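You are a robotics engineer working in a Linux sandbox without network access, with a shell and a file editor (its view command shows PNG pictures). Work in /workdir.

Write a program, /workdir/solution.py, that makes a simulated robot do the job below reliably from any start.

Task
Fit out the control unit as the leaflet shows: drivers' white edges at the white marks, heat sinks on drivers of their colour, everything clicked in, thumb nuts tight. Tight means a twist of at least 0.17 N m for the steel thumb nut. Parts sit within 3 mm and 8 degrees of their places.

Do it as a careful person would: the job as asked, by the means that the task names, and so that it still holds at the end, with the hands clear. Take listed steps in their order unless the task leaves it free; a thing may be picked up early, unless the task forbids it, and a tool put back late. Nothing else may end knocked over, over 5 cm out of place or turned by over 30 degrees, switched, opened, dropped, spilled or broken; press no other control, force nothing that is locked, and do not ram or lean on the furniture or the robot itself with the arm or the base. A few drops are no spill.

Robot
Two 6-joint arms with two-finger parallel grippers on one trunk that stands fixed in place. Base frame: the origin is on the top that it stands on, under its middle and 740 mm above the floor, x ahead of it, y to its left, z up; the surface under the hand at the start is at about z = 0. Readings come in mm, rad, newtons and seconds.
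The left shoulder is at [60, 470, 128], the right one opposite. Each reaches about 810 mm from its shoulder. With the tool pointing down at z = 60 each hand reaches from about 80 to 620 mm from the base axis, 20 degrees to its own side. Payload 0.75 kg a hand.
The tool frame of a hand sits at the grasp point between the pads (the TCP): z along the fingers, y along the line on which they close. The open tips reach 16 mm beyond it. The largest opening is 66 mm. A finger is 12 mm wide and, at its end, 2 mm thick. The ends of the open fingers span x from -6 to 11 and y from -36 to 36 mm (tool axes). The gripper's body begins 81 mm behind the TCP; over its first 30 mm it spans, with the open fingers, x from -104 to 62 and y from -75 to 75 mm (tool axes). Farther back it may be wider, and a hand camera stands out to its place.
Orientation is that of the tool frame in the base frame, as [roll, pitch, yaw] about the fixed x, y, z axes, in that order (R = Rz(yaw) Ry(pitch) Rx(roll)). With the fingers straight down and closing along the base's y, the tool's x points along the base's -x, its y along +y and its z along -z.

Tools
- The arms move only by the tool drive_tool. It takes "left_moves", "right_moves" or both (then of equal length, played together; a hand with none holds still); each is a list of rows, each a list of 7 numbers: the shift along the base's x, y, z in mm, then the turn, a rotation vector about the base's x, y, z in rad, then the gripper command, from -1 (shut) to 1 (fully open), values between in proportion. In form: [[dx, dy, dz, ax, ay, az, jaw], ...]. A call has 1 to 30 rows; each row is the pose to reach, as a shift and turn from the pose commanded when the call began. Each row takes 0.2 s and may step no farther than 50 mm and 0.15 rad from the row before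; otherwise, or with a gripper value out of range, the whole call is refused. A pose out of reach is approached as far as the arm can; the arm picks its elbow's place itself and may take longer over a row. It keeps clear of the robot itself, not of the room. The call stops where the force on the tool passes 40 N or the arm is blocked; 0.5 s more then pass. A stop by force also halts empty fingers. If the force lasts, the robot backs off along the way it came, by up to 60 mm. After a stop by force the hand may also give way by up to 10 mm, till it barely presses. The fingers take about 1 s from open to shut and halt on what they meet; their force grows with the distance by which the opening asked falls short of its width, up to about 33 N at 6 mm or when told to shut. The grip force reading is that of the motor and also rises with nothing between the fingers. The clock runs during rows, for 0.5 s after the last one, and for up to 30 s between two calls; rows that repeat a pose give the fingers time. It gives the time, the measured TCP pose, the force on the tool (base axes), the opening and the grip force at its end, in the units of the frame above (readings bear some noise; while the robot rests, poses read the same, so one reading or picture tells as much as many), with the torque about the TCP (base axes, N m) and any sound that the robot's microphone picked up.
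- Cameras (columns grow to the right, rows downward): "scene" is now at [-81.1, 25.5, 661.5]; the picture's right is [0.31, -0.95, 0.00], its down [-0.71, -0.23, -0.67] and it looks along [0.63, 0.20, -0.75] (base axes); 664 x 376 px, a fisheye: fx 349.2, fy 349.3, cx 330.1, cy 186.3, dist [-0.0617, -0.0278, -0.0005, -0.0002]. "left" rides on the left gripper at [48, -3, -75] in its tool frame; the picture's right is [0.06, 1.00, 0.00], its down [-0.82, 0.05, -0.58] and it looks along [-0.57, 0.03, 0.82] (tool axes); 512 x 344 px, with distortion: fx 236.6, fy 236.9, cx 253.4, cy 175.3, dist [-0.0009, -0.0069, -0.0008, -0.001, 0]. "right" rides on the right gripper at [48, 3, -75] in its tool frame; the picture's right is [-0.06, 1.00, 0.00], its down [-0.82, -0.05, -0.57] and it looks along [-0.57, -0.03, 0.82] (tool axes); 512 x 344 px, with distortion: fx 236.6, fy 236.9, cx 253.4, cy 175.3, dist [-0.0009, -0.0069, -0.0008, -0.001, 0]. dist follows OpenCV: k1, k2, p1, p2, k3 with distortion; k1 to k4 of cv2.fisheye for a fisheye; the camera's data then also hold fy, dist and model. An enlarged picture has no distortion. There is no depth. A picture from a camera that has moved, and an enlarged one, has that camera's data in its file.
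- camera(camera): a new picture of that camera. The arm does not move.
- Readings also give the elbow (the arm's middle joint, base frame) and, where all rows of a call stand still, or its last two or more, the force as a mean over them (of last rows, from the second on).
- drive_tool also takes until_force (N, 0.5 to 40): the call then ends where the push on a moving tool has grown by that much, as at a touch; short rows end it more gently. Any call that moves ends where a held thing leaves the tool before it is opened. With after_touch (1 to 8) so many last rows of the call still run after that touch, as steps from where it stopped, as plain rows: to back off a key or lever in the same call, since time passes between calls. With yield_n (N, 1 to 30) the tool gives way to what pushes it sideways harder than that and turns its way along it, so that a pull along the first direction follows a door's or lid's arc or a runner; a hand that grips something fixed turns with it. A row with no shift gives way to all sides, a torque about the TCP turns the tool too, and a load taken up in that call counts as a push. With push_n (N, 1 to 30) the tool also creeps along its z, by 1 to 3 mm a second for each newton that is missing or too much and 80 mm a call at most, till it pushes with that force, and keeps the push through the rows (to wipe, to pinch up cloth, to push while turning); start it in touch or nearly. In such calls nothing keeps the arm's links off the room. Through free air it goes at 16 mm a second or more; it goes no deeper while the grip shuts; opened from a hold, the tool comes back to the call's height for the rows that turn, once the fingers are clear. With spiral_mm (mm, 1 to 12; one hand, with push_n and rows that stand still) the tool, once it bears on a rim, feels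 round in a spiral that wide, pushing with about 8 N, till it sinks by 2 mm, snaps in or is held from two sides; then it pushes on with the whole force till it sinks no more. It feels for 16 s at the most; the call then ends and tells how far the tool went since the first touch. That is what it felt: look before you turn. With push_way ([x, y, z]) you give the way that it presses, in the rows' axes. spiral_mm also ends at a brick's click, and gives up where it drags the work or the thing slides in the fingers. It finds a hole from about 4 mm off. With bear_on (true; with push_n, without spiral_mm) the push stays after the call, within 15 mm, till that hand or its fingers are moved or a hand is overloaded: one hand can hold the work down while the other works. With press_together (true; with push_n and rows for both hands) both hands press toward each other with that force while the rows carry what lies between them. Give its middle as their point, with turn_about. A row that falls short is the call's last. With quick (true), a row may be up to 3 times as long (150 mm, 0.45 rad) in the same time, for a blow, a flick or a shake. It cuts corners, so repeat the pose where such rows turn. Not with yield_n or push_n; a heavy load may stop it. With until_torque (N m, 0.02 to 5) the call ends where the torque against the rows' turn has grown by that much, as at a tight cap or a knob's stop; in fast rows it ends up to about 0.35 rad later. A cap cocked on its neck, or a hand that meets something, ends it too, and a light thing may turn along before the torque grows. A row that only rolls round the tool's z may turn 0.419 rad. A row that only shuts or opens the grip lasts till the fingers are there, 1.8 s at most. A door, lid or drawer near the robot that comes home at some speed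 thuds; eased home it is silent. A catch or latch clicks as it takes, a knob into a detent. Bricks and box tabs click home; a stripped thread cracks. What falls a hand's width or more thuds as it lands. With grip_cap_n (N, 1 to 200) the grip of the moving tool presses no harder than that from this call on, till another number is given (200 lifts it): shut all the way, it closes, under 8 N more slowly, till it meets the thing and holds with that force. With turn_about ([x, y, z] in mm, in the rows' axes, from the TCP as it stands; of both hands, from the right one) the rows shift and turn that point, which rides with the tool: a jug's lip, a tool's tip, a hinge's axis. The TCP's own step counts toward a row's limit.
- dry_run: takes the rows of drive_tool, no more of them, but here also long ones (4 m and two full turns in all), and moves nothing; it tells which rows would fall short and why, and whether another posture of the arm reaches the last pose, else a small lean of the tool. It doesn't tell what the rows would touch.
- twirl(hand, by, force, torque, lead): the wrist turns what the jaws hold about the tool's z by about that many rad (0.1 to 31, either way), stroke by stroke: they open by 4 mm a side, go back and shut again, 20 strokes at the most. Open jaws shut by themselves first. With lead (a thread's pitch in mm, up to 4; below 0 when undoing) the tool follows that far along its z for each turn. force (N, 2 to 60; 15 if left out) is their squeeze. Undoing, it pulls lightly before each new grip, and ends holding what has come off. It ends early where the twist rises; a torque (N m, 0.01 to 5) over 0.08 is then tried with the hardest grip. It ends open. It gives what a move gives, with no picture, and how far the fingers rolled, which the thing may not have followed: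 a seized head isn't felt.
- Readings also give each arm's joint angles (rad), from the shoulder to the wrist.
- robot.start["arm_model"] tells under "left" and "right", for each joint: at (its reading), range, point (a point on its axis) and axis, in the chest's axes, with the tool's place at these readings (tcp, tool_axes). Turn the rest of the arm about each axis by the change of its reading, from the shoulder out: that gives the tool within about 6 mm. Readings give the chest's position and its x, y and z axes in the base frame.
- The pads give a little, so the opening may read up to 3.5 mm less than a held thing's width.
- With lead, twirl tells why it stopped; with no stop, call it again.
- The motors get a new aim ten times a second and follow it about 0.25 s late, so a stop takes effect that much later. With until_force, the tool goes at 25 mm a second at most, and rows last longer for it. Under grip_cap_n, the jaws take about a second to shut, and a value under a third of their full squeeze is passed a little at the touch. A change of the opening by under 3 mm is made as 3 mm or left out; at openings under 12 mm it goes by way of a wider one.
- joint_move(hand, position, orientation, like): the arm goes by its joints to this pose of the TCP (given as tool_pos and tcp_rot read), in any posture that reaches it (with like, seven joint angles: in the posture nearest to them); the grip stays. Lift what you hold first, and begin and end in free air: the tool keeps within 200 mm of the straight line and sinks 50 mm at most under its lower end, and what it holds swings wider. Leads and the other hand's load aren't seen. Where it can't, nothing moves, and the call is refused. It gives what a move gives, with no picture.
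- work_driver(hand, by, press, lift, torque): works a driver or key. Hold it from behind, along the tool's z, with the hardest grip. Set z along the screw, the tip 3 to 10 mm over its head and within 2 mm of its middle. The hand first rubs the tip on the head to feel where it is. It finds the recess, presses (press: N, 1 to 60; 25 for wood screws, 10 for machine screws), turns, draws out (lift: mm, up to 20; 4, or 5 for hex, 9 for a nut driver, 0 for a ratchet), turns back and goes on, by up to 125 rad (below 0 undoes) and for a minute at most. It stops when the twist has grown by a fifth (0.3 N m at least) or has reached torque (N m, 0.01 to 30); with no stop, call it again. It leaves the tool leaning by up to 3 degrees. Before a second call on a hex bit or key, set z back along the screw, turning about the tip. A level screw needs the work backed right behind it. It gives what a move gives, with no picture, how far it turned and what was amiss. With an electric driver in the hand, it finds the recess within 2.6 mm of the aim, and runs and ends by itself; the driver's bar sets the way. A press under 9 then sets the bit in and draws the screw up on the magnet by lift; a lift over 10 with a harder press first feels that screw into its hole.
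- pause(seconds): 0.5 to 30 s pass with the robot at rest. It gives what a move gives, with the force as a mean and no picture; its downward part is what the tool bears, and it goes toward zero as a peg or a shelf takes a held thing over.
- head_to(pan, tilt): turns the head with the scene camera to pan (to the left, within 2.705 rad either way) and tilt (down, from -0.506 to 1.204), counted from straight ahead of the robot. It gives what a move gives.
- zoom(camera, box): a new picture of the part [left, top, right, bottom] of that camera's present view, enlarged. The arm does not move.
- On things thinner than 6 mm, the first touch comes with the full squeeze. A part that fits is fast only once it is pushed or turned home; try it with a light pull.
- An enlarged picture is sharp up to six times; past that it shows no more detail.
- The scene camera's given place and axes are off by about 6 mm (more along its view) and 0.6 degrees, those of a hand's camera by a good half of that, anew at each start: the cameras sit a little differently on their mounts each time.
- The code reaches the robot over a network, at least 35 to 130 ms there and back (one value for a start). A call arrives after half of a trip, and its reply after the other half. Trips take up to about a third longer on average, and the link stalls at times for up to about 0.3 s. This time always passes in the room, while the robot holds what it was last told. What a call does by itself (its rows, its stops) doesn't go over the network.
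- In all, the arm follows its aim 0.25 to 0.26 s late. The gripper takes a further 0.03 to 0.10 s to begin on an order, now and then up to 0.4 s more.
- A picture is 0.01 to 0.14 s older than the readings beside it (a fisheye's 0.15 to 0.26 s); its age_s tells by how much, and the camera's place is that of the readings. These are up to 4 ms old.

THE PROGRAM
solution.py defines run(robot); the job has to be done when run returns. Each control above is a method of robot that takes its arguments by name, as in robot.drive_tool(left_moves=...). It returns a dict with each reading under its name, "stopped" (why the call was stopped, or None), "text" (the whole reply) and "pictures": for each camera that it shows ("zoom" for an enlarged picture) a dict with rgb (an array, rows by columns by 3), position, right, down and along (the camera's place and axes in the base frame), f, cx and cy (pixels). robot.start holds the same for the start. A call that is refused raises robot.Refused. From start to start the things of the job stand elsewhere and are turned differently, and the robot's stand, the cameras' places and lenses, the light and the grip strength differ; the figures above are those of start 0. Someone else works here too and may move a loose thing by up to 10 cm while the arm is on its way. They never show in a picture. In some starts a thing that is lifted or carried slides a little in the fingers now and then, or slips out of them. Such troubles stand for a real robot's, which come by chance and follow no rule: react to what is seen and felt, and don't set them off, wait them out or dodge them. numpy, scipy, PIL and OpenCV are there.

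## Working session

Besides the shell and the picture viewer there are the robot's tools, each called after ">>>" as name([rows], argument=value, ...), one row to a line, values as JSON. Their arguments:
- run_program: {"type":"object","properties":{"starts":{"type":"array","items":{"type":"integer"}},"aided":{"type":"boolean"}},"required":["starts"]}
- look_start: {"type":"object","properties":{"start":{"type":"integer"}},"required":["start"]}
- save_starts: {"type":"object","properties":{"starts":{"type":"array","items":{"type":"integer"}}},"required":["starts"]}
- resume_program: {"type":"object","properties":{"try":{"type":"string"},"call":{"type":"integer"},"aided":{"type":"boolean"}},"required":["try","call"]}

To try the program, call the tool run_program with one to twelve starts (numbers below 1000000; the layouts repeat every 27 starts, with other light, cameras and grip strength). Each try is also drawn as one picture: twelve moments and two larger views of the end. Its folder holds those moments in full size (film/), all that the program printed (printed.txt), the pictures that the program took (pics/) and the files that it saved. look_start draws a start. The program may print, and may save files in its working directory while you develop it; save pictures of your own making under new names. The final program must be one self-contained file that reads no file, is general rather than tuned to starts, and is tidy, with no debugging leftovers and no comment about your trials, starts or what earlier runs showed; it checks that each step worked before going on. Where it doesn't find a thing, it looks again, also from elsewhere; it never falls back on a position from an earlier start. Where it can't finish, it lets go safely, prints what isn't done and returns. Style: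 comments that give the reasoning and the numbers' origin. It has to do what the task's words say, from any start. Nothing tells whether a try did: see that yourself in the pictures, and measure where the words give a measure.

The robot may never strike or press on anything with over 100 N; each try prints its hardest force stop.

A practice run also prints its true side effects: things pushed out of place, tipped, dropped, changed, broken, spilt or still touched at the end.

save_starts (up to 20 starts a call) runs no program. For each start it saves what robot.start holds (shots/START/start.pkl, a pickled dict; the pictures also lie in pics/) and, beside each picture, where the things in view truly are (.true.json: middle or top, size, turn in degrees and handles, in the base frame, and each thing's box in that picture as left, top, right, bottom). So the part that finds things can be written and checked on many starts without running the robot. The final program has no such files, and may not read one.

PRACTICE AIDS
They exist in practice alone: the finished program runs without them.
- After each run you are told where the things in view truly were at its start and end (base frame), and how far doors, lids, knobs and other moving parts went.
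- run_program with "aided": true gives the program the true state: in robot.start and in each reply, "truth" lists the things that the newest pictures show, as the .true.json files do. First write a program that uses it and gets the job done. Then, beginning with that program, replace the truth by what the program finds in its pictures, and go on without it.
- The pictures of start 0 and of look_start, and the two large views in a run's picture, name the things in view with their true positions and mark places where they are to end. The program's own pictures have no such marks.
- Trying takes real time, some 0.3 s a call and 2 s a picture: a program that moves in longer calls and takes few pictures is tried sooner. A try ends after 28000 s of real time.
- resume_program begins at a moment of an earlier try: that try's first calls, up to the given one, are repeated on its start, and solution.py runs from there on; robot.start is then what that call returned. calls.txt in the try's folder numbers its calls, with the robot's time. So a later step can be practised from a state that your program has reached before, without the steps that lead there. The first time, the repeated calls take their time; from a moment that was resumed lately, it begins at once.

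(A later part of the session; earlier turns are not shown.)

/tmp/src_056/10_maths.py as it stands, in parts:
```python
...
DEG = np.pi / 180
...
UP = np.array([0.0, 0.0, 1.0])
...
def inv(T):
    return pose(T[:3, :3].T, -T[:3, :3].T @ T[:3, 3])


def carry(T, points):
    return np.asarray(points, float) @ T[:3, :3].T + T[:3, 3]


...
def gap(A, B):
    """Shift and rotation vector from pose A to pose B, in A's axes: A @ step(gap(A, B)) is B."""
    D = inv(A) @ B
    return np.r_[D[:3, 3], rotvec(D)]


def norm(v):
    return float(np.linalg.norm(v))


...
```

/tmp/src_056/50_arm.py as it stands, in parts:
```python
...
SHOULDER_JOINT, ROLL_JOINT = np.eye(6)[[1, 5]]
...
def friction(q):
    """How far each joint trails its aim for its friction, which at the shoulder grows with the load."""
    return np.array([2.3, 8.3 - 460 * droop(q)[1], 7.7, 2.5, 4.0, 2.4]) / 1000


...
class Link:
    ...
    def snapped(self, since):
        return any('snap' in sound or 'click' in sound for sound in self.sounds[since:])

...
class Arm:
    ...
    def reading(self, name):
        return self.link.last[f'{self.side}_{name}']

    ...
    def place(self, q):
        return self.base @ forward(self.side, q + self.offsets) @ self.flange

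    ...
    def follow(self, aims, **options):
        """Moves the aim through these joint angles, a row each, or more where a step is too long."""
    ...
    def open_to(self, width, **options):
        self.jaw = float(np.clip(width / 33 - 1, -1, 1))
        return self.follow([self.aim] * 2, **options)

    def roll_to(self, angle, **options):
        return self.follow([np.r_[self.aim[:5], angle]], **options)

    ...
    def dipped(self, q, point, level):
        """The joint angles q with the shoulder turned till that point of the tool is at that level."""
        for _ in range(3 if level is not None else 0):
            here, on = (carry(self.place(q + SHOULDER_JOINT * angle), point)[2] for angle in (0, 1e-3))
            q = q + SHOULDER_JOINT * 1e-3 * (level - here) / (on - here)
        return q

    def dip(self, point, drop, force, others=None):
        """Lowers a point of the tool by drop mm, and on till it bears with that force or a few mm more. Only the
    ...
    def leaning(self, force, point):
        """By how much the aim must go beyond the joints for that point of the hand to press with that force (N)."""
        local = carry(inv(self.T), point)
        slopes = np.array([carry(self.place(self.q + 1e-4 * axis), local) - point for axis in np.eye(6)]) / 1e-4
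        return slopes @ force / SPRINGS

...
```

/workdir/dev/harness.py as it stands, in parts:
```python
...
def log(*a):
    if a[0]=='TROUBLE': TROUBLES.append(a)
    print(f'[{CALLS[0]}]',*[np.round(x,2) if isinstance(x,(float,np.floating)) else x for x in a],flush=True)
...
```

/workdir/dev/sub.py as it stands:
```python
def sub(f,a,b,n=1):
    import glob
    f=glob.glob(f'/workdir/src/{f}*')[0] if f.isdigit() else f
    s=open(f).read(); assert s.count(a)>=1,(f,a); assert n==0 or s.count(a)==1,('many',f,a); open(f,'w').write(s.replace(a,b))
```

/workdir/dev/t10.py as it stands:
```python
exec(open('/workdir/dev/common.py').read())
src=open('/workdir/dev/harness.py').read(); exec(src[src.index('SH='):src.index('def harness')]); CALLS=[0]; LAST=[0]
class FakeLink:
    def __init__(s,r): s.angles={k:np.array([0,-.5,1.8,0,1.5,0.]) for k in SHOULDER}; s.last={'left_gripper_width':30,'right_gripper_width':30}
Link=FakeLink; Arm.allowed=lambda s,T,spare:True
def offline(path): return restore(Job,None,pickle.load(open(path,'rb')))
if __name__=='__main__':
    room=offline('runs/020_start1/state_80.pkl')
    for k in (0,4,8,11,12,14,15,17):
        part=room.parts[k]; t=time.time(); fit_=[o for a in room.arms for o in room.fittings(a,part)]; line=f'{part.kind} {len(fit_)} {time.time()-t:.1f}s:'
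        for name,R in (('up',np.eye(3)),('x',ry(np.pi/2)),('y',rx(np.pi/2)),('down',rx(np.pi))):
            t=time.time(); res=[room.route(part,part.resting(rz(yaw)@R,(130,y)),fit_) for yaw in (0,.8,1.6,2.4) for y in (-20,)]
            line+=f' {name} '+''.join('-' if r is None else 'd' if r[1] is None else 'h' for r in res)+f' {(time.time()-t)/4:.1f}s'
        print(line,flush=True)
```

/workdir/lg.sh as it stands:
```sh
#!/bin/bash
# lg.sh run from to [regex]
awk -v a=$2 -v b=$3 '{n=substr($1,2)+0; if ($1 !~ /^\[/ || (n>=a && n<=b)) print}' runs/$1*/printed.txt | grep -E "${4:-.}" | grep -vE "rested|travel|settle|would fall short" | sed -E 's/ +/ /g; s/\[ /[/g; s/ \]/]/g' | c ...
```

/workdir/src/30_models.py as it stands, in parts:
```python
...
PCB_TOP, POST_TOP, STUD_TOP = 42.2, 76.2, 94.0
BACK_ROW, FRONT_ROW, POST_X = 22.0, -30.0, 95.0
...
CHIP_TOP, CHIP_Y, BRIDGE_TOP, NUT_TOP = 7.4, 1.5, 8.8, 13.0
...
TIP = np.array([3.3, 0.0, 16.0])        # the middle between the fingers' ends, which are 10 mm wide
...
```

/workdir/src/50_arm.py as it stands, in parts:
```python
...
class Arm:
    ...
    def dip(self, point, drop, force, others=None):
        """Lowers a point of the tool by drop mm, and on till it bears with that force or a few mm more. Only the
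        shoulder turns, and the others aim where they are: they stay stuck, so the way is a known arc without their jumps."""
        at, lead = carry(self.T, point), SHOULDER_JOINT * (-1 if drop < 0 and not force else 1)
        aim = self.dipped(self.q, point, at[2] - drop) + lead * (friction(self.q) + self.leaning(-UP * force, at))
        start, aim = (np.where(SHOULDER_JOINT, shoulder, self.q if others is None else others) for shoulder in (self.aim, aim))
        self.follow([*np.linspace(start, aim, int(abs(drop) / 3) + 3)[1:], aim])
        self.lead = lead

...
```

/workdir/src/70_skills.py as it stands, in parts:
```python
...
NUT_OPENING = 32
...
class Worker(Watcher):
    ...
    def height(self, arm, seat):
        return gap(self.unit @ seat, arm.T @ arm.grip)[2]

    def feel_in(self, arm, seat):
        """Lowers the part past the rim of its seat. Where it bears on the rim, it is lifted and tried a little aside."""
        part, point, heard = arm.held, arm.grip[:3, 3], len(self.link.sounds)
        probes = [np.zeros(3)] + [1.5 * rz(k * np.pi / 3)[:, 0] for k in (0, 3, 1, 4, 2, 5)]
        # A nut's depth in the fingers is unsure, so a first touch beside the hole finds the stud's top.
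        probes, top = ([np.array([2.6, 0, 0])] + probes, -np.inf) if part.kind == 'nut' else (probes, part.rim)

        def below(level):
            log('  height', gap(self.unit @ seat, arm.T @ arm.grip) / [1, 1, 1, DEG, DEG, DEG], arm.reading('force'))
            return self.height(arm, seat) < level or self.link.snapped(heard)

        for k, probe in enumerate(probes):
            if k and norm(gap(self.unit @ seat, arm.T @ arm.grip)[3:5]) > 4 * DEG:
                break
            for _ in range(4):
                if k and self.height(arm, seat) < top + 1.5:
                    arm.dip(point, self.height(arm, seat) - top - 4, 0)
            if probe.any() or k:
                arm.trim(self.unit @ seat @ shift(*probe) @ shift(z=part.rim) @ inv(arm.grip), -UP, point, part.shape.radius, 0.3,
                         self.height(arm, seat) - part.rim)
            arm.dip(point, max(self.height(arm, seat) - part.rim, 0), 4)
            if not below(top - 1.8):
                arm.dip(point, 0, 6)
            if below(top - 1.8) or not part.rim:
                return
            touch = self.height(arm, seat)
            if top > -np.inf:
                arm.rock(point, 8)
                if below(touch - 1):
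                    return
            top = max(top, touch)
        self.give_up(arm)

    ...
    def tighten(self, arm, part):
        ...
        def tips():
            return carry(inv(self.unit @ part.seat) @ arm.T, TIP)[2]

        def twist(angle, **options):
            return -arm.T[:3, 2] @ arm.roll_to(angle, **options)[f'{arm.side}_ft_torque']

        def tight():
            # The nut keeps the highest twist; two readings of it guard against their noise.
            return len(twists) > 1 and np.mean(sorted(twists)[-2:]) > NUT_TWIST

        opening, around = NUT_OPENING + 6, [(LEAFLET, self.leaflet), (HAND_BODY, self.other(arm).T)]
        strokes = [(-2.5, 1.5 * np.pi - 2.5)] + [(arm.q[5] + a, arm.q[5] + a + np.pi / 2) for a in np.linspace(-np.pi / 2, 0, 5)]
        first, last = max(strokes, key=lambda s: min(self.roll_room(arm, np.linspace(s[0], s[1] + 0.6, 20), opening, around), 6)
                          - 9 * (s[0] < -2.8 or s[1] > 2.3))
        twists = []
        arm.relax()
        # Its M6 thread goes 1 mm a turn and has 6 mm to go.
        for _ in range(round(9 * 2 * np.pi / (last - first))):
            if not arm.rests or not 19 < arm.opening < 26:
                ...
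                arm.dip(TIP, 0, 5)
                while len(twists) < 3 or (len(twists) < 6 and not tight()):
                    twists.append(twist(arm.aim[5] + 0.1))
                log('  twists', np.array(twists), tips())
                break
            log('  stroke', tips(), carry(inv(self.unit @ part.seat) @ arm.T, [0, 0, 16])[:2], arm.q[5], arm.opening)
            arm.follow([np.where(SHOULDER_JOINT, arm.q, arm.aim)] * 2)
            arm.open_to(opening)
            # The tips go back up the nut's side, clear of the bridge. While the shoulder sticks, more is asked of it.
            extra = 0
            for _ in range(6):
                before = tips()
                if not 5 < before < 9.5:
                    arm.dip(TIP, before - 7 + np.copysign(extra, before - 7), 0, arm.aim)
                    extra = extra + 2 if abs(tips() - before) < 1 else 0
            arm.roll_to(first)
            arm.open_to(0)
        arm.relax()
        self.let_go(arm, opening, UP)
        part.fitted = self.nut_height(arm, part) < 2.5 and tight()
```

```bash
cd /workdir; cat > dev/t31.py <<'E'
# tips over the nut's seat, call by call: run from to
exec(open('/workdir/dev/t10.py').read().split("if __name__")[0])
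run,a,b=sys.argv[1],int(sys.argv[2]),int(sys.argv[3]); D=pickle.load(open(f'runs/{run}/dev.pkl','rb'))
f=max((f for f in glob.glob(f'runs/{run}/state_*.pkl') if int(f.split('_')[-1][:-4])<=a),key=lambda f:int(f.split('_')[-1][:-4])); room=offline(f)
for c,side,aim,q,lead,force,off in D['moves']:
    if a<=c<=b:
        arm=room.arms[side=='right']; U=[v['unit'] for v in D['views'] if v['call']<=c][-1]; X=carry(inv(U)@arm.place(q),[0,0,16]); X-= [np.sign(X[0])*POST_X,BACK_ROW,POST_TOP+BRIDGE_TOP]
        print(c,X.round(1),'roll',q[5].round(2),'aim-q',((aim-q)*1000).round(0),'fr',round(friction(q)[1]*1000),np.round(force))
E
python dev/t31.py 056_start1 1590 1648
```

```text
1590 [ 0.  -1.4  9.6] roll 0.07 aim-q [  0.  24.  14.  -0. -11.   0.] fr 23 [-12.  14.   1.]
1591 [-0.  -2.1 12.3] roll 0.07 aim-q [ -1.  -4.  17.  -0. -16.  -1.] fr 23 [-8. 10. -5.]
1592 [ 0.1 -2.3  9.8] roll 0.07 aim-q [-1. 41. -9. -0.  3. -1.] fr 23 [-2.  2.  9.]
1593 [ 0.1 -2.3  8.8] roll 2.2 aim-q [  2.  59. -46.  -8.  34.  15.] fr 23 [ 7. -8. 16.]
1594 [ 0.2 -2.1  8.9] roll 2.21 aim-q [  2.   1. -48.  -7.  36.   6.] fr 23 [-2.  2. -9.]
1595 [-0.3 -1.9  7.4] roll 2.21 aim-q [  1.   2. -55.  -7.  44.   6.] fr 23 [ 8. -9.  3.]
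1596 [ 0.4 -0.6 14.5] roll -2.48 aim-q [ -4.   2. -31.  16.  27. -16.] fr 23 [ 11. -15.   3.]
1597 [ 0.  -1.1 14.5] roll -2.5 aim-q [ -4.   4. -34.  12.  28.  -1.] fr 23 [ 8. -8.  0.]
1598 [-0.  -1.2 14.4] roll -2.5 aim-q [ -4.  42. -55.  12.  44.   0.] fr 23 [ 10. -11.  11.]
1599 [-1.2 -2.  13.5] roll 2.2 aim-q [  0.  31. -38.  -8.  31.  15.] fr 23 [ 3. -2.  2.]
1600 [-1.1 -2.  13.4] roll 2.21 aim-q [  1.  -0. -38.  -8.  31.   2.] fr 23 [ 8. -8. -3.]
1601 [-1.4 -2.1 12.3] roll 2.21 aim-q [  0.   6. -53.  -8.  43.   2.] fr 23 [ 7. -9.  3.]
1602 [-0.8 -2.  11. ] roll 2.21 aim-q [ -0.  29. -51.  -5.  40.   1.] fr 23 [ 2. -2.  0.]
1603 [-0.7 -2.  11.1] roll 2.21 aim-q [  0.  30. -50.  -5.  40.   2.] fr 23 [ 2. -1.  0.]
1604 [-0.6 -2.  10.7] roll 2.21 aim-q [  0.  35. -53.  -5.  42.   2.] fr 23 [-2.  2. -2.]
1605 [-0.6 -2.  10.8] roll 2.21 aim-q [  1.  37. -52.  -7.  41.   2.] fr 23 [-2.  2. -1.]
1606 [ 0.2 -2.2 13.5] roll 2.21 aim-q [  1.  40. -42.  -5.  30.   3.] fr 23 [-10.  14.  -4.]
1607 [ 0.1 -2.2 13.7] roll 2.21 aim-q [  1.  36. -43.  -5.  31.   3.] fr 23 [-8. 11. -4.]
1608 [ 1.1 -1.9  0.9] roll -2.49 aim-q [ -3.  17. -52.  12.  40.  -8.] fr 23 [ 5. -6. -0.]
1609 [ 0.2 -2.7  1.1] roll -2.5 aim-q [ -5.  22. -59.  11.  45.  -1.] fr 23 [  9. -11.  -0.]
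1610 [ 0.1 -2.7  1.1] roll -2.5 aim-q [ -5.  31. -58.  11.  45.  -1.] fr 23 [ 2. -0.  0.]
1612 [-0.4 -3.4  1.7] roll -2.35 aim-q [-0. 32. -1. -2.  2.  7.] fr 23 [ 2. -2. 14.]
1613 [-0.5 -3.3  1.8] roll -2.26 aim-q [-0. 31.  2. -2.  1. 15.] fr 23 [-12.  14.   6.]
1614 [-0.5 -3.3  1.7] roll -2.16 aim-q [-0. 28.  8. -2. -4. 17.] fr 23 [-11.  13.   6.]
1615 [-0.5 -3.5  1.7] roll -2.07 aim-q [ 0. 27.  8. -4. -5. 19.] fr 23 [-4.  3. 11.]
1616 [-0.5 -3.3  1.6] roll -1.96 aim-q [ 0. 27.  9. -4. -5. 16.] fr 23 [ 3. -4. 17.]
1617 [-0.5 -3.3  1.5] roll -1.86 aim-q [ 0. 25. 12. -4. -8. 16.] fr 23 [ 4. -4. 16.]
1618 [-0.6 -3.3  1.5] roll -1.77 aim-q [ 1. 25. 12. -6. -8. 21.] fr 23 [ 3. -4. 16.]
1619 [-0.5 -3.1  1.6] roll -1.77 aim-q [ 2.  1. -2. -3.  2.  4.] fr 23 [-2.  2. -1.]
1620 [-0.4 -3.1  1.8] roll -1.77 aim-q [ 2. -3.  6. -3. -4.  5.] fr 23 [-3.  3. -1.]
1621 [ 2.  -6.9 32.2] roll -1.77 aim-q [  1.  32. -57.  -3.  30.   4.] fr 23 [-5.  6. -3.]
1623 [ 2.2 -6.8 32.4] roll -1.77 aim-q [  1.  33. -24.  -2.  15.   3.] fr 23 [-4.  6. -3.]
1624 [-1.7  0.8 51.8] roll 0.05 aim-q [ -1. -37.  51.  10. -32.  10.] fr 23 [ 12. -15.   3.]
1625 [-2.3 -0.4 57.6] roll 0.05 aim-q [ -2. -44.  66.  16. -44.   4.] fr 23 [ 10. -15.   4.]
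1627 [ 0.8  0.2 26.3] roll 0.05 aim-q [  1. -15.  -8.   8.   4.   3.] fr 23 [ 13. -14.   2.]
1629 [-2.1  0.3 26.1] roll 0.05 aim-q [  1. -12. -10.  -2.  10.   5.] fr 23 [ 11. -14.   4.]
1630 [-0.7  0.8 27.8] roll 0.05 aim-q [  0.  -9. -11.   0.   4.   4.] fr 23 [ 1. -1. -3.]
1631 [-1.1 -0.4  9. ] roll 0.05 aim-q [-1. 27.  1. -4. -1.  1.] fr 23 [ 2. -3.  4.]
1632 [ 0.4 -0.5  7.6] roll 0.05 aim-q [-1. 29. -8.  2.  3.  0.] fr 23 [-7.  7.  0.]
1633 [ 0.2 -0.9  7.6] roll 0.05 aim-q [-1.  0. -0. -0. -1. -1.] fr 23 [-0. -1. -4.]
1634 [ 0.2 -1.1  7.4] roll 0.05 aim-q [-1. 33. -5. -0.  3. -1.] fr 23 [-0. -1.  7.]
1635 [-1.1 -0.6  6.8] roll 2.2 aim-q [ 1. 32. -5. -9. 11. 13.] fr 23 [  8. -10.  14.]
1636 [-1.3 -2.3  7.1] roll 2.21 aim-q [  1.   0.  -4. -14.   4.   6.] fr 23 [-3.  5. -8.]
1637 [-1.4 -2.7  7.7] roll 2.21 aim-q [  0.   1.  -3. -14.   1.   6.] fr 23 [-8.  9. -4.]
1638 [-0.6 -2.   0.3] roll -2.49 aim-q [ -1.   1. -28.  -4.  26.  -7.] fr 23 [ 10. -13.   2.]
1639 [-0.7 -2.1  0.4] roll -2.5 aim-q [ -0.   1. -28.  -6.  26.   5.] fr 23 [ 8. -9.  0.]
1640 [-0.8 -2.3  0.4] roll -2.5 aim-q [ -0.  32. -29.  -7.  26.   5.] fr 23 [ 6. -7.  8.]
1642 [-0.9 -3.2  0.4] roll 0.36 aim-q [-0. 34. -1. -0.  0.  7.] fr 23 [-6.  7. 10.]
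1643 [-0.9 -3.3  0.4] roll 0.45 aim-q [ -1.  27.  11.  -0. -10.  15.] fr 23 [-8.  8.  8.]
1644 [-0.9 -3.3  0.4] roll 0.55 aim-q [ -0.  27.  11.  -1. -10.  19.] fr 23 [-6.  7.  8.]
1645 [-0.9 -3.3  0.3] roll 0.65 aim-q [-0. 28.  8. -1. -8. 19.] fr 23 [-5.  7.  9.]
1646 [-0.9 -3.3  0.3] roll 0.75 aim-q [ -0.  27.  11.  -1. -10.  20.] fr 23 [ 1. -0. 12.]
1647 [-0.9 -3.3  0.2] roll 0.85 aim-q [ -0.  27.  11.  -1. -10.  17.] fr 23 [ 2. -1. 14.]
1648 [-0.9 -3.3  0.2] roll 0.94 aim-q [ -0.  27.  11.  -1. -10.  21.] fr 23 [ 2. -1. 13.]
```

```bash
cd /workdir; cat src/65_grasps.py; python - <<'E'
exec(open('/workdir/dev/t10.py').read().split("if __name__")[0])
D=pickle.load(open('runs/056_start1/dev.pkl','rb'))
for c,side,aim,q,*_ in D['moves']:
    if c in(1490,1590,1593,1596,1635,1780,1788): print(c,side,q,aim)
U=D['views'][-1]['unit']; print(carry(U,[(95,22,94),(-95,22,94)]))
E
```

```text
# ------------------------------------------------------------------ ways to hold the parts

# T is the tool's pose in the part's frame; axis is the part's axis along which the fingers close.
Grasp = collections.namedtuple('Grasp', 'number T axis width upright cost')
# A way to work on a part that has the pose T, with the fingers opened so far.
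Option = collections.namedtuple('Option', 'cost arm grasp T opening')

# For each kind: closing axis, the box whose two faces the pads may take, and a cost. The fuses, the relay and
# the blocks leave their upper ends free when held by their narrow sides: that is where the other hand takes them.
# Grasps that cost CARRY_ONLY or more are not for fitting, those of ASIDE_ONLY only for laying a part elsewhere.
CARRY_ONLY, ASIDE_ONLY = 20, 40
PINCHES = {
    'driver': [(0, (18, 25, 0, 5.4), 0), (1, (18, 25, 0, 5.6), 4), (2, (18, 25, -5.8, CHIP_TOP), ASIDE_ONLY)],
    'sink': [(1, (14, 14, 0, 13), 0), (0, (14, 14, 0, 13), 1), (2, (14, 14, 0, 13), CARRY_ONLY)],
    'fuse': [(0, (4.4, 18, 0, 12.4), 0), (1, (4.6, 18.2, 0, 9), CARRY_ONLY), (2, (4.6, 18, -6.6, 12.4), ASIDE_ONLY)],
    'relay': [(0, (14, 28, 0, 24), 0), (1, (14, 28, 0, 18), CARRY_ONLY), (2, (14, 28, -5.8, 24), ASIDE_ONLY)],
    'block': [(0, (12, 22, 0, 15), 0), (1, (12, 22, 0, 11), CARRY_ONLY), (2, (12, 22, -7.8, 15), ASIDE_ONLY)],
    'bridge': [(1, (40, 50, 0, BRIDGE_TOP), 0)],
    'nut': [(axis, (23.6, 23.6, 0, NUT_TOP), 0 if axis < 2 else ASIDE_ONLY) for axis in range(3)],
    'fan': [(axis, (40, 40, 0, 15), 0) for axis in (0, 1)] + [(2, (40, 40, 0, 15), CARRY_ONLY)],
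}
HANDS_APART = 20.0
DEEPEST, SPARE = 9.5, 0.8       # how far the tips go down a face at most, and how far they stay from its end


@functools.cache
def grasps_of(kind):
    """The hand may tilt about the line between its pads. If it comes askew, the pads turn the part as they shut."""
    grasps = []
    for axis, (width, depth, low, high), cost in PINCHES[kind]:
        size, middle = np.array([width, depth, high - low]), np.array([0, 0, (low + high) / 2])
        for k, sign, flip, tilt, skew in itertools.product(np.delete(range(3), axis), SIDES, SIDES, np.arange(-48, 49, 8) * DEG, (0, -0.35, 0.35)):
            straight = sign * np.eye(3)[k]
            closing = rotation(skew * straight)[:, axis]
            z = rotation(tilt * closing) @ straight
            R = np.column_stack([np.cross(flip * closing, z), flip * closing, z])
            # Of a tilted tip, the lower corner counts; the pad's middle stays on the middle of the face.
            deep = min(DEEPEST, size[k] - SPARE - 5 * abs(np.sin(tilt)))
            tip = middle + straight * (0.7 * deep - size[k] / 2) + z * 0.3 * deep / np.cos(tilt)
            # A nut must lie on the axis that the wrist rolls about.
            T = pose(R, tip - R @ (TIP * [kind != 'nut', 1, 1]))
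            awkward = abs(tilt) / DEG * 0.12 + max(abs(tilt) / DEG - 32, 0) * 0.3 + CARRY_ONLY * (kind == 'nut' and tilt != 0 and not cost)
            grasps.append(Grasp(len(grasps), T, axis, size[axis] + 20 * abs(skew), straight[2] < 0,
                                (ASIDE_ONLY + 10 if skew else cost) + awkward))
    return grasps


def pokes_of(part, lean):
    """Like grasps, but with the shut fingertips on its top, across a heat sink's fins. A part that has wedged
    askew comes free when its higher end is pressed; lean is its turn about its x and y."""
    uphill = np.clip(np.array([-lean[1], lean[0]]) / (4 * DEG), -1, 1)
    top = np.r_[uphill * np.maximum(part.shape.high[:2] - [4, 5], 0), part.shape.high[2]]
    return [grasp._replace(T=pose(grasp.T[:3, :3], top - grasp.T[:3, :3] @ TIP), width=0.0)
            for grasp in grasps_of(part.kind) if grasp.upright and grasp.axis == 0 and grasp.cost < CARRY_ONLY]


def pulled_back(T, distance):
    return T @ shift(z=-distance)


@functools.cache
def hands_apart(kind, first, second):
    """The room between two hands that hold a part by these of its grasps; 0 if their fingers would touch."""
    a, b = grasps_of(kind)[first], grasps_of(kind)[second]
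    if nearest(carry(b.T, hand_points(round(b.width + 6))[0]), [(fingers(round(a.width)), a.T)], 5) < 0:
        return 0.0
    return min(nearest(carry(p.T, np.vstack(hand_points(round(p.width + 10)))), [(HAND_BODY, q.T)]) for p, q in ((a, b), (b, a)))


class Planner(Room):
    def options(self, arm, part, twins, grasps, rise):
        """The ways in which the arm can work on the part at one of its twin poses and rise straight up from there, best first."""
        bodies = [(shape, at) for shape, at in self.bodies(but=part) if norm(carry(at, shape.middle) - twins[0][:3, 3]) < shape.radius + 400]
        # Far from the unit the arm's heights are some mm off; the table is then as low as the part seems to lie.
        found, floor = [], min(carry(twins[0], part.shape.corners)[:, 2].min(), 0)
        for twin, grasp in itertools.product(twins, grasps):
            tool = twin @ grasp.T
            lean = np.arccos(np.clip(-tool[2, 2], -1, 1))
            if lean > 60 * DEG:
                continue
            q, above = arm.solve(tool), arm.solve(shift(z=rise) @ tool)
            free = min(slack(q), slack(above))
            if free < 0 or abs(q[5] - above[5]) > 1:
                continue
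            for play, cost in ((5.0, 0), (2.5, 3)):
                opening = max(grasp.width + 2 * play, 13)
                fingers_room, hand_room = self.clearance(arm, q, opening, bodies)
                fingers_room = min(fingers_room, carry(tool, hand_points(round(opening))[0])[:, 2].min() - floor + 0.3)
                if fingers_room > 0.4 and hand_room > 5 and arm.allowed(tool, 3):
                    cost += 6 * (not arm.allowed(tool, 11)) + 4 * part.failures[arm.side, grasp.number]
                    cost += grasp.cost + lean / DEG * 0.05 + 25 * max(0.25 - free, 0) + 0.3 * max(25 - hand_room, 0) + 0.1 * abs(q[5])
                    found.append(Option(cost, arm, grasp, twin, opening))
                    break
        return sorted(found, key=lambda option: option.cost)

    def fittings(self, part):
        """The ways to set the part into its seat. A nut is turned about the tool's axis, so the hand can't tilt against
        it; where no arm reaches its stud upright, both lean a little, which the pads take up."""
        seat, grasps = self.unit @ part.seat, [grasp for grasp in grasps_of(part.kind) if grasp.upright and grasp.cost < CARRY_ONLY]
        for lean in range(8) if part.kind == 'nut' else (0,):
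            found = []
            for arm in self.arms:
                R = rotation(lean * DEG * unit(np.cross(UP, SHOULDER[arm.side] - seat[:3, 3]))) @ seat[:3, :3]
                found += self.options(arm, part, part.twins(pose(R, seat[:3, 3])), grasps, part.rim + 11)
            if found:
                break
        return sorted(found, key=lambda option: option.cost)

    def takings(self, part, T, limit=ASIDE_ONLY):
        twins, grasps = part.twins(T)[:3] if part.kind == 'nut' else [T], [grasp for grasp in grasps_of(part.kind) if grasp.cost < limit]
        return sorted((option for arm in self.arms for option in self.options(arm, part, twins, grasps, 8)), key=lambda option: option.cost)

    def meeting(self, part, giver, given, taker, taken):
        """A pose in the air at which one hand can take the part from the other, given the two grasps."""
        a, b = given.T[:3, 2], taken.T[:3, 2]
        apart = unit(a - b)
        down = unit(a + b) if norm(a + b) > 0.1 else given.T[:3, 0]
        own, across = np.column_stack([apart, down, np.cross(apart, down)]), unit(SHOULDER[taker.side] - SHOULDER[giver.side])
        found, bodies = [], self.bodies(but=part)
        for x, y, z, yaw, swing in itertools.product((170, 230, 290), (-90, 0, 90), (90, 150, 210), (-0.5, 0, 0.5), np.arange(-1.2, 1.3, 0.4)):
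            R = rz(yaw) @ ry(swing) @ np.column_stack([across, -UP, np.cross(across, -UP)]) @ own.T
            T = pose(R, (x, y, z))
            postures = giver.solve(T @ given.T), taker.solve(T @ taken.T), taker.solve(pulled_back(T @ taken.T, 60))
            free = min(map(slack, postures))
            if free > 0.08:
                found.append((z / 60 + abs(swing) + abs(yaw) + 15 * max(0.35 - free, 0), T, postures))
        for cost, T, postures in sorted(found, key=lambda entry: entry[0])[:60]:
            if all(min(self.clearance(arm, q, 40, bodies)) > 25 for arm, q in zip((giver, taker, taker), postures)):
                return T
        return None

    def route(self, part, takings, fittings):
        """The best way from one of the takings to the seat: (taking, meeting or None, fitting), or None if there is none."""
        pairs = sorted(itertools.product(takings, fittings), key=lambda pair: pair[0].cost + pair[1].cost)
        for taking, fitting in pairs:
            if taking.arm is fitting.arm and taking.grasp is fitting.grasp:
                return taking, None, fitting
        # What stands upright is better laid down within the other arm's reach than passed on in the air.
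        crossed = [(taking, fitting, hands_apart(part.kind, taking.grasp.number, fitting.grasp.number)) for taking, fitting in pairs
                   if taking.arm is not fitting.arm and taking.grasp.axis != fitting.grasp.axis and not taking.grasp.upright]
        crossed.sort(key=lambda entry: entry[0].cost + entry[1].cost + 0.3 * max(HANDS_APART + 15 - entry[2], 0))
        for taking, fitting, _ in [entry for entry in crossed if entry[2] > HANDS_APART][:8]:
            meeting = self.meeting(part, taking.arm, taking.grasp, fitting.arm, fitting.grasp)
            if meeting is not None:
                return taking, meeting, fitting
        return None

    def free_poses(self, part, T, hand):
        """Poses on free spots between the arms: on the side that is lowest at T, then on those it usually lies on,
        and at last just as it hangs in a hand that points along hand and is turned upright."""
        bodies = self.bodies(but=part)
        upper = np.abs(T[2, :3]).argmax()
        sides = [(upper, np.sign(T[2, upper]))] + ([(0, 1), (0, -1)] if part.lying else [(2, 1)])
        for up in [sign * T[:3, axis] for axis, sign in dict.fromkeys(sides)] + [-hand]:
            level, rests = Rotation.align_vectors([UP], [up])[0].as_matrix() @ T[:3, :3], []
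            for yaw in np.arange(12) * np.pi / 6:
                spots = []
                for x, y in itertools.product(range(120, 440, 25), range(-200, 201, 25)):
                    rest = part.resting(rz(yaw) @ level, (x, y, 0))
                    room = nearest(carry(rest, part.shape.edge_at[::25]), bodies, 45)
                    if room > 12:
                        spots.append((np.hypot(x - 180, 2.5 * y) / 10 - room + norm(gap(T, rest)[3:]), rest))
                spots.sort(key=lambda entry: entry[0])
                rests += spots[:24:8]
            yield from (rest for _, rest in sorted(rests, key=lambda entry: entry[0]))

    def detour(self, part, takings, fittings):
        """A way to take the part and to lay it down where a route begins, or failing that anywhere: (taking, laying) or None."""
        def layings(taking, rest):
            # If the fingertips reach past the part, it is let go of that much above the table.
            rest = rest @ inv(takings[0].T) @ taking.T
            below = -carry(rest @ taking.grasp.T, hand_points(round(taking.grasp.width + 10))[0])[:, 2].min()
            return self.options(taking.arm, part, [shift(z=max(below + 1, 0)) @ rest], [taking.grasp], 8)

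        anywhere = None
        for rest in self.free_poses(part, takings[0].T, (takings[0].T @ takings[0].grasp.T)[:3, 2]) if takings else ():
            ways = [(taking, laying) for taking in takings[:40] for laying in layings(taking, rest)]
            if ways:
                way = min(ways, key=lambda way: way[0].cost + way[1].cost)
                anywhere = anywhere or way
                if self.route(part, self.takings(part, rest), fittings):
                    return way
        return anywhere
1490 left [-0.866  0.839  0.622 -0.033  1.698 -0.97 ] [-0.867  0.824  0.625 -0.036  1.695 -0.972]
1590 left [-0.879  0.882  0.572  0.002  1.757  0.067] [-0.879  0.905  0.586  0.002  1.745  0.067]
1593 left [-0.881  0.858  0.618  0.01   1.722  2.197] [-0.879  0.917  0.572  0.002  1.757  2.212]
1596 left [-0.875  0.856  0.603 -0.014  1.73  -2.484] [-0.879  0.858  0.572  0.002  1.757 -2.5  ]
1635 left [-0.874  0.783  0.763  0.     1.603  2.199] [-0.873  0.815  0.759 -0.009  1.613  2.212]
1780 right [ 1.267  0.643  1.012 -0.077  1.529  0.085] [ 1.267  0.67   1.018 -0.077  1.53   0.091]
1788 right [ 1.268  0.67   0.966 -0.079  1.586  0.076] [ 1.269  0.692  0.98  -0.079  1.584  0.08 ]
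[[213.852  25.332  93.194]
 [402.93   44.03   93.27 ]]
```

```bash
cd /workdir; W=150 ./lg.sh 056_start1 1552 1576 '^\[' | grep -vE 'rested' | head -40; python dev/t31.py 056_start1 1776 1793;  grep -h "at part" -B12 runs/056_start*/printed.txt | grep -A12 "see steel nut" | grep "at part" | cut -c1-90
```

```text
[1552] PLAN steel nut 3 left 1 0.0 5.28 left 0.0 0.01
[1559] see steel nut 2 0.71 0.43 [144.99 -0.96 8.76] moved [-0.57 -0.88 2.24] tilt 0.06
[1563] see steel nut 1 0.63 0.35 [144.34 -1.52 9.53] moved [-0.64 -0.56 0.77] tilt 0.07
[1563] trim [-1.93 -4.09 -3.02]
[1564] trim [-11.31 -6.61 0.23]
[1565] trim [-1.03 -5.43 4.36]
[1566] trim [0.34 -2.05 4.59]
[1568] trim [4.68 0.92 -4.36]
[1568] at part [0.55 0.28 -0.95 -0.28 1.11 0.13] [0.8, -2.0, 2.7]
[1569] shut 22.8 32.9 [0.62 0.35 -0.75 -0.31 1.15 0.11]
[1574] held nut 0.38 256 [0.01 -0.04 4.34 0. 0. 0.]
[1575] miss [-3.95 -1.14 0. -0.1 4. -0.75] 38.66
1777 [-0.5 -2.1 12.9] roll 0.09 aim-q [  1.  11.  12.   3. -10.   3.] fr 22 [-2. -7. -0.]
1778 [-1.3 -1.6 13.2] roll 0.09 aim-q [-0. 11. 14.  1. -6.  1.] fr 22 [-2. -8. -1.]
1779 [-2.1 -2.4 12.8] roll 0.09 aim-q [-0.  9. 15.  1. -1.  3.] fr 22 [1. 1. 1.]
1780 [-2.8 -3.7 11. ] roll 0.09 aim-q [ 0. 27.  7.  0.  1.  6.] fr 22 [ -5. -14.   3.]
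1781 [-3.7 -5.7 10.9] roll 0.08 aim-q [-0. 27. 12. -0. -2.  1.] fr 22 [ -5. -14.   4.]
1782 [-4.8 -8.7 15.9] roll 0.08 aim-q [ -1. -27.  11.  -0.   2.   5.] fr 22 [ 3.  9. -1.]
1783 [-1.5 -0.8 18.5] roll 0.08 aim-q [ -1. -22.  13.   2.   2.   5.] fr 22 [ 1.  4. -2.]
1784 [-1.3 -0.8 19.8] roll 0.08 aim-q [ -1. -24.  19.   2.  -4.   5.] fr 22 [ 1.  0. -2.]
1785 [-0.9  0.1 21.2] roll 0.08 aim-q [ -1. -20.  17.   1.  -0.   5.] fr 22 [ 1.  1. -2.]
1786 [-0.7 -1.3 21.9] roll 0.08 aim-q [ -1. -20.  20.  -3.  -0.   5.] fr 22 [1. 6. 0.]
1787 [-0.9 -0.  22.2] roll 0.08 aim-q [ -1. -19.  19.   1.  -1.   5.] fr 22 [4. 7. 0.]
1788 [-2.  -1.5 10.5] roll 0.08 aim-q [ 1. 22. 14.  0. -3.  4.] fr 22 [ -6. -15.   3.]
1789 [-2.3 -2.2 10.2] roll 0.08 aim-q [  0.  23.  19.   0. -14.   0.] fr 22 [ -5. -17.   4.]
1790 [-3.1 -5.8  9.1] roll 0.07 aim-q [-1. 31. 19. -1.  6.  4.] fr 22 [-2. -9.  6.]
1791 [-3.5 -7.9 10.8] roll 0.07 aim-q [ 0. -3. 11. -3. -1.  5.] fr 22 [-3. -9. -4.]
1792 [-4.2 -8.7  8.8] roll 0.07 aim-q [ 0. 22. 19. -2. -4.  6.] fr 22 [ -5. -13.   2.]
1793 [-9.8 -3.1  5.3] roll 2.19 aim-q [  7.  -1.  46.  14. -41.  20.] fr 22 [ -3. -21.   1.]
[781]   at part [ 0.3   0.59 -0.21  0.04 -0.38 -0.03] [-8.8, -10.7, 0.2]
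[806]   at part [-0.1   0.58  0.67  0.37  0.31 -0.39] [0.4, -2.1, 1.9]
[900]   at part [ 0.69  0.51 -0.4   0.15 -0.32 -0.13] [0.1, 1.1, 3.5]
[929]   at part [ 0.08  0.4   0.72  0.32  0.2  -0.21] [0.8, -3.0, 2.0]
[1439]   at part [-0.42  0.13  1.15 -0.07  0.34 -0.22] [-1.5, -0.5, 1.5]
[1468]   at part [ 0.42  1.08  1.82  0.53  1.05 -0.04] [-1.1, 2.3, 2.1]
[1539]   at part [ 0.13 -0.52  0.07  0.5   0.41 -0.12] [1.1, 1.9, 3.0]
[1568]   at part [ 0.55  0.28 -0.95 -0.28  1.11  0.13] [0.8, -2.0, 2.7]
[1742]   at part [-0.97 -1.03 -1.17 -0.63 -0.14  0.05] [6.8, -6.6, 0.0]
[1767]   at part [ 0.89  0.16  0.45  0.48  0.48 -0.07] [-0.9, 2.3, 2.4]
[1361]   at part [ 0.   -0.08  0.24  0.3   0.55 -0.06] [0.5, 1.6, 3.4]
[1391]   at part [ 0.73 -0.64 -0.17  0.5   0.81  0.13] [0.3, -1.4, 3.5]
[1524]   at part [ 0.34 -0.07  0.22  0.64  0.9  -0.18] [-0.2, 0.1, 2.6]
[1554]   at part [ 0.28 -0.31  4.92  0.49  0.39 -0.  ] [0.2, 0.7, 1.3]
[937]   at part [-0.23  0.01 -0.51  0.16  0.05 -0.23] [1.7, 1.5, 3.7]
[964]   at part [ 0.26  0.05  0.25  0.5  -0.17  0.  ] [0.8, -1.4, 3.0]
[1170]   at part [ 0.48  0.04  0.27 -0.28  0.89 -0.4 ] [0.0, -0.2, 2.7]
[1331]   at part [-0.55 -0.18  0.27 -0.35  0.46  0.1 ] [0.2, 1.7, 3.6]
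[1357]   at part [-0.33 -0.65 -0.36  0.36 -0.1  -0.18] [0.7, 0.1, 2.5]
[1420]   at part [ 0.32 -0.46 -0.75  0.31  0.08 -0.13] [2.0, 1.0, 2.5]
[1446]   at part [ 0.91  0.45  0.02  0.3   0.   -0.04] [-0.2, 0.1, 3.8]
[1546]   at part [-0.57 -0.23 -0.69  0.01  0.38 -0.04] [1.5, 0.2, 2.4]
[1573]   at part [ 0.17 -0.01  0.09  0.26 -0.14 -0.03] [0.4, -1.1, 3.4]
[1487]   at part [-0.36  0.83  0.95  0.32  0.12  0.05] [-0.9, 0.9, 2.2]
[1591]   at part [ 0.4  -0.96  2.12  0.82  1.14 -0.51] [-0.9, -1.1, 2.5]
[1618]   at part [-0.03  1.49  2.14 -0.25  0.51  0.18] [-0.1, -3.4, 1.4]
[922]   at part [ 0.17 -0.78 -0.58  0.16 -0.43  0.03] [1.1, 2.3, 3.4]
[952]   at part [-0.6  -0.11  0.34  1.03 -0.72 -0.22] [0.5, -0.9, 2.4]
[990]   at part [-0.95  0.   -0.49  0.43 -0.32 -0.01] [0.0, -2.1, 3.3]
[1084]   at part [ 0.46 -0.38  0.25  0.58 -0.07  0.07] [3.0, 2.0, 2.7]
```

```bash
cd /workdir; cat lg.sh; grep -E '^\[17(5|6|7)[0-9]\].*(rested|settle|travel)' runs/056_start1/printed.txt | cut -c1-150; python dev/t31.py 056_start1 1772 1777
```

```text
#!/bin/bash
# lg.sh run from to [regex]
awk -v a=$2 -v b=$3 '{n=substr($1,2)+0; if ($1 !~ /^\[/ || (n>=a && n<=b)) print}' runs/$1*/printed.txt | grep -E "${4:-.}" | grep -vE "rested|travel|settle|would fall short" | sed -E 's/ +/ /g; s/\[ /[/g; s/ \]/]/g' | cut -c1-${W:-170}
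[1754]       rested [-0.43  0.55 -2.78 -4.15 -2.61  0.12] 6 [ 1.1  -2.61 -0.78  0.44  0.5   3.75]
[1754]   travel left 1 27 18.94
[1757]   travel right 1 27 20.78
[1763]       rested [ 0.2  -4.98  9.37  5.15 -0.71  5.82] 32 [0. 0. 0. 0. 0. 0.]
[1763]     settle [1.62 2.13 0.2 ] [ 0.15 -0.31  0.43]
[1764]       rested [-3.49  0.06  0.1   5.1  -1.45 -4.8 ] 33 [ 0.08 -1.93  3.63  2.08 -0.28  2.73]
[1764]     settle [-0.7  -0.13  0.07] [-0.12 -0.25  0.03]
[1773]   travel right 1 19 20.47
[1775]       rested [-0.41 -0.48 -2.73  3.57  5.01 -1.36] 34 [0. 0. 0. 0. 0. 0.]
[1775]     settle [ 0.65  0.23 -1.06] [ 0.03 -0.23 -0.04]
1772 [ 73.5  12.8 -53.6] roll 1.9 aim-q [  3. -21.  -4.  -7.  -4.   9.] fr 21 [-1. -1. -5.]
1774 [ 1.  -1.5 56.1] roll 0.09 aim-q [ -5.  10.  24.   4. -18.  -2.] fr 22 [-1. -1.  2.]
1775 [-0.9 -0.6 16.5] roll 0.09 aim-q [ 2. 21.  5.  6.  1.  1.] fr 22 [1. 2. 3.]
1777 [-0.5 -2.1 12.9] roll 0.09 aim-q [  1.  11.  12.   3. -10.   3.] fr 22 [-2. -7. -0.]
```

```bash
cd /workdir; python - <<'E'
import pickle,glob,numpy as np
R=[]
for f in glob.glob('runs/056_start*/dev.pkl'):
    M=pickle.load(open(f,'rb'))['moves']
    for a,b,c in zip(M,M[1:],M[2:]):
        if a[1]==b[1]==c[1] and np.abs(c[2]-b[3])[[0,2,3,4,5]].max()<1e-9 and c[2][1]-b[3][1]>0.01 and abs(a[2][2]-b[2][2])<1e-9:
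            R.append(np.r_[(b[2]-b[3]),(c[3]-b[3])]*1000)
R=np.array(R); print(len(R)); np.set_printoptions(precision=1,suppress=True)
for j,n in ((2,'elbow'),(0,'waist'),(3,'w1'),(4,'w2')):
    print(n)
    e=(-99,-12,-8,-4,0,4,8,12,99) if j==2 else (-99,-4,-2,0,2,4,99)
    for lo,hi in zip(e,e[1:]):
        s=R[(R[:,j]>=lo)&(R[:,j]<hi)]
        if len(s): print('  ',lo,hi,len(s),'moved mean %.1f sd %.1f'%(s[:,6+j].mean(),s[:,6+j].std()),'frac>4: %.2f'%(abs(s[:,6+j])>4).mean())
E
```

```text
129
elbow
   -99 -12 2 moved mean 6.7 sd 10.4 frac>4: 0.50
   -12 -8 2 moved mean 4.9 sd 5.5 frac>4: 0.50
   -8 -4 10 moved mean 5.3 sd 10.2 frac>4: 0.50
   -4 0 21 moved mean 0.1 sd 3.7 frac>4: 0.29
   0 4 56 moved mean -0.9 sd 2.7 frac>4: 0.12
   4 8 25 moved mean -1.0 sd 1.9 frac>4: 0.08
   8 12 10 moved mean -3.9 sd 5.8 frac>4: 0.20
   12 99 3 moved mean -7.8 sd 4.6 frac>4: 0.67
waist
   -99 -4 1 moved mean 2.0 sd 0.0 frac>4: 0.00
   -4 -2 4 moved mean 1.0 sd 1.0 frac>4: 0.00
   -2 0 36 moved mean -0.0 sd 0.8 frac>4: 0.00
   0 2 68 moved mean -0.1 sd 0.7 frac>4: 0.00
   2 4 20 moved mean -0.6 sd 0.8 frac>4: 0.00
w1
   -99 -4 2 moved mean -0.5 sd 0.5 frac>4: 0.00
   -4 -2 13 moved mean 0.1 sd 1.4 frac>4: 0.00
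   -2 0 44 moved mean -0.3 sd 1.1 frac>4: 0.00
   0 2 51 moved mean 0.2 sd 1.4 frac>4: 0.04
   2 4 14 moved mean 0.3 sd 1.4 frac>4: 0.00
   4 99 5 moved mean -0.7 sd 2.2 frac>4: 0.20
w2
   -99 -4 10 moved mean 0.7 sd 5.0 frac>4: 0.60
   -4 -2 19 moved mean 0.5 sd 4.3 frac>4: 0.16
   -2 0 39 moved mean -0.5 sd 2.4 frac>4: 0.08
   0 2 27 moved mean -0.1 sd 3.0 frac>4: 0.22
   2 4 21 moved mean -1.0 sd 4.1 frac>4: 0.19
   4 99 13 moved mean -2.2 sd 5.7 frac>4: 0.38
```

```bash
cd /workdir; python - <<'E'
exec(open('dev/sub.py').read())
sub('50','''        shoulder turns, and the others aim where they are: they stay stuck, so the way is a known arc without their jumps."""
        at, lead = carry(self.T, point), SHOULDER_JOINT * (-1 if drop < 0 and not force else 1)
        aim = self.dipped(self.q, point, at[2] - drop) + lead * (friction(self.q) + self.leaning(-UP * force, at))
        start, aim = (np.where(SHOULDER_JOINT, shoulder, self.q if others is None else others) for shoulder in (self.aim, aim))
''','''        shoulder turns, and the others aim nearer to where they are: they stay stuck, so the way is a known arc without their jumps."""
        at, rising = carry(self.T, point), drop < 0 and not force
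        lead, ease = SHOULDER_JOINT * (-1 if rising else 1), np.inf if rising else 0.6 * friction(self.q)
        others = self.aim + np.clip(self.q - self.aim, -ease, ease) if others is None else others
        aim = self.dipped(self.q, point, at[2] - drop) + lead * (friction(self.q) + self.leaning(-UP * force, at))
        start, aim = (np.where(SHOULDER_JOINT, shoulder, others) for shoulder in (self.aim, aim))
''')
sub('70','''        probes, top = ([np.array([2.6, 0, 0])] + probes, -np.inf) if part.kind == 'nut' else (probes, part.rim)

        def below(level):
            log('  height', gap(self.unit @ seat, arm.T @ arm.grip) / [1, 1, 1, DEG, DEG, DEG], arm.reading('force'))
            return self.height(arm, seat) < level or self.link.snapped(heard)
''','''        probes, top = ([4 * np.eye(3)[arm.grasp.axis], probes[0], *probes], -np.inf) if part.kind == 'nut' else (probes, part.rim)

        def astray():
            # A nut that bears on one side of its stud slides off it, and sinks beside it.
            return norm(gap(self.unit @ seat, arm.T @ arm.grip)[:2]) * (part.kind == 'nut')

        def below(level):
            log('  height', gap(self.unit @ seat, arm.T @ arm.grip) / [1, 1, 1, DEG, DEG, DEG], arm.reading('force'))
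            return (self.height(arm, seat) < level and astray() < 4) or self.link.snapped(heard)
''')
sub('70','''            if top > -np.inf:
                arm.rock''','''            if top > -np.inf and astray() < 2.2:
                arm.rock''')
sub('70','''        opening, around = NUT_OPENING + 6,''','''        def keep_height(low, high):
            # While the shoulder sticks, more is asked of it.
            extra = 0
            for _ in range(6):
                before = tips()
                if not low < before < high:
                    arm.dip(TIP, before - 7 + np.copysign(extra, before - 7), 0, arm.aim)
                    extra = extra + 2 if abs(tips() - before) < 1 else 0

        opening, around = NUT_OPENING + 6,''')
sub('70','''            # The tips go back up the nut's side, clear of the bridge. While the shoulder sticks, more is asked of it.
            extra = 0
            for _ in range(6):
                before = tips()
                if not 5 < before < 9.5:
                    arm.dip(TIP, before - 7 + np.copysign(extra, before - 7), 0, arm.aim)
                    extra = extra + 2 if abs(tips() - before) < 1 else 0
            arm.roll_to(first)
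            arm.open_to(0)
''','''            # The tips go back up the nut's side, clear of the bridge. A stretched arm also rises or sinks as it rolls.
            keep_height(4, 12)
            arm.follow([np.r_[np.where(SHOULDER_JOINT, arm.q, arm.aim)[:5], angle] for angle in (arm.aim[5], first)])
            keep_height(4, 10)
            arm.open_to(0)
''')
E
for a in "056_start2 665 672" "056_start7 926 933" "056_start8 122 129" "056_start8 705 712"; do W=150 ./lg.sh $a '^\[' | tail -7; echo; done; grep -h "TRUE" runs/056_start*/printed.txt | awk '{print $NF}' | sort -n | uniq -c | tr '\n' ';'
```

```text
[666] press 8 [-0.2, -0.9, 13.3] [381.39 166.81 53.09]
[667] press 13 [-0.6, -3.4, 14.7] [381.24 166.83 52.93]
[668] press 18 [0.9, -5.3, 18.5] [381.3 167.05 52.57]
[669] press 22 [4.2, -7.5, 22.2] [381.18 167.63 51.83]
[670] press 26 [6.5, -10.0, 29.1] [381.27 168.02 51.19]
[671] STOPPED drive_tool stopped in row 3 (left hand): the force on the tool passed its limit at 40 N (the readings are from after the stop); the comm
[671] sounds []

[928] press 8 [0.0, -2.0, 11.2] [334.26 99.93 78.89]
[929] press 14 [2.8, -6.2, 20.1] [334.26 100.04 78.89]
[930] press 20 [5.0, -7.1, 26.3] [334.3 100.03 78.9]
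[931] press 26 [6.2, -3.4, 26.9] [337.96 104.5 75.6]
[932] STOPPED drive_tool stopped in row 3 (left hand): the force on the tool passed its limit at 40 N (the readings are from after the stop); the comm
[932] HEARD snap

[123] press 8 [-1.2, 0.8, 11.5] [292.62 190.21 50.68]
[124] press 13 [2.7, -3.4, 21.6] [292.74 190.32 50.49]
[125] press 18 [1.9, -2.5, 24.4] [292.72 190.39 50.52]
[126] press 22 [4.5, -7.9, 28.6] [292.71 190.4 50.42]
[127] press 26 [3.2, -6.6, 32.3] [292.79 190.35 50.45]
[128] STOPPED drive_tool stopped in row 3 (left hand): the force on the tool passed its limit at 40 N (the readings are from after the stop); the comm
[128] sounds []

[706] height [0.55 -0.38 5.92 0.05 -0.38 -0.09] [-2.2, 4.4, 9.4]
[707] height [-1.02 -3.06 1.25 -1.94 -1.01 1.24] [6.4, -2.9, 11.2]
[708] press 8 [7.1, -4.2, 14.7] [287.43 83.2 54.58]
[709] press 13 [13.5, -4.7, 17.3] [287.38 83.29 54.25]
[710] press 18 [16.7, -8.9, 23.6] [287. 83.33 53.48]
[711] STOPPED drive_tool stopped in row 3 (left hand): the force on the tool passed its limit at 45 N (the readings are from after the stop); the comm
[711] sounds []

    109 0;     16 1;      6 2;      5 3;      5 4;      1 57;      1 90;      1 180;
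```

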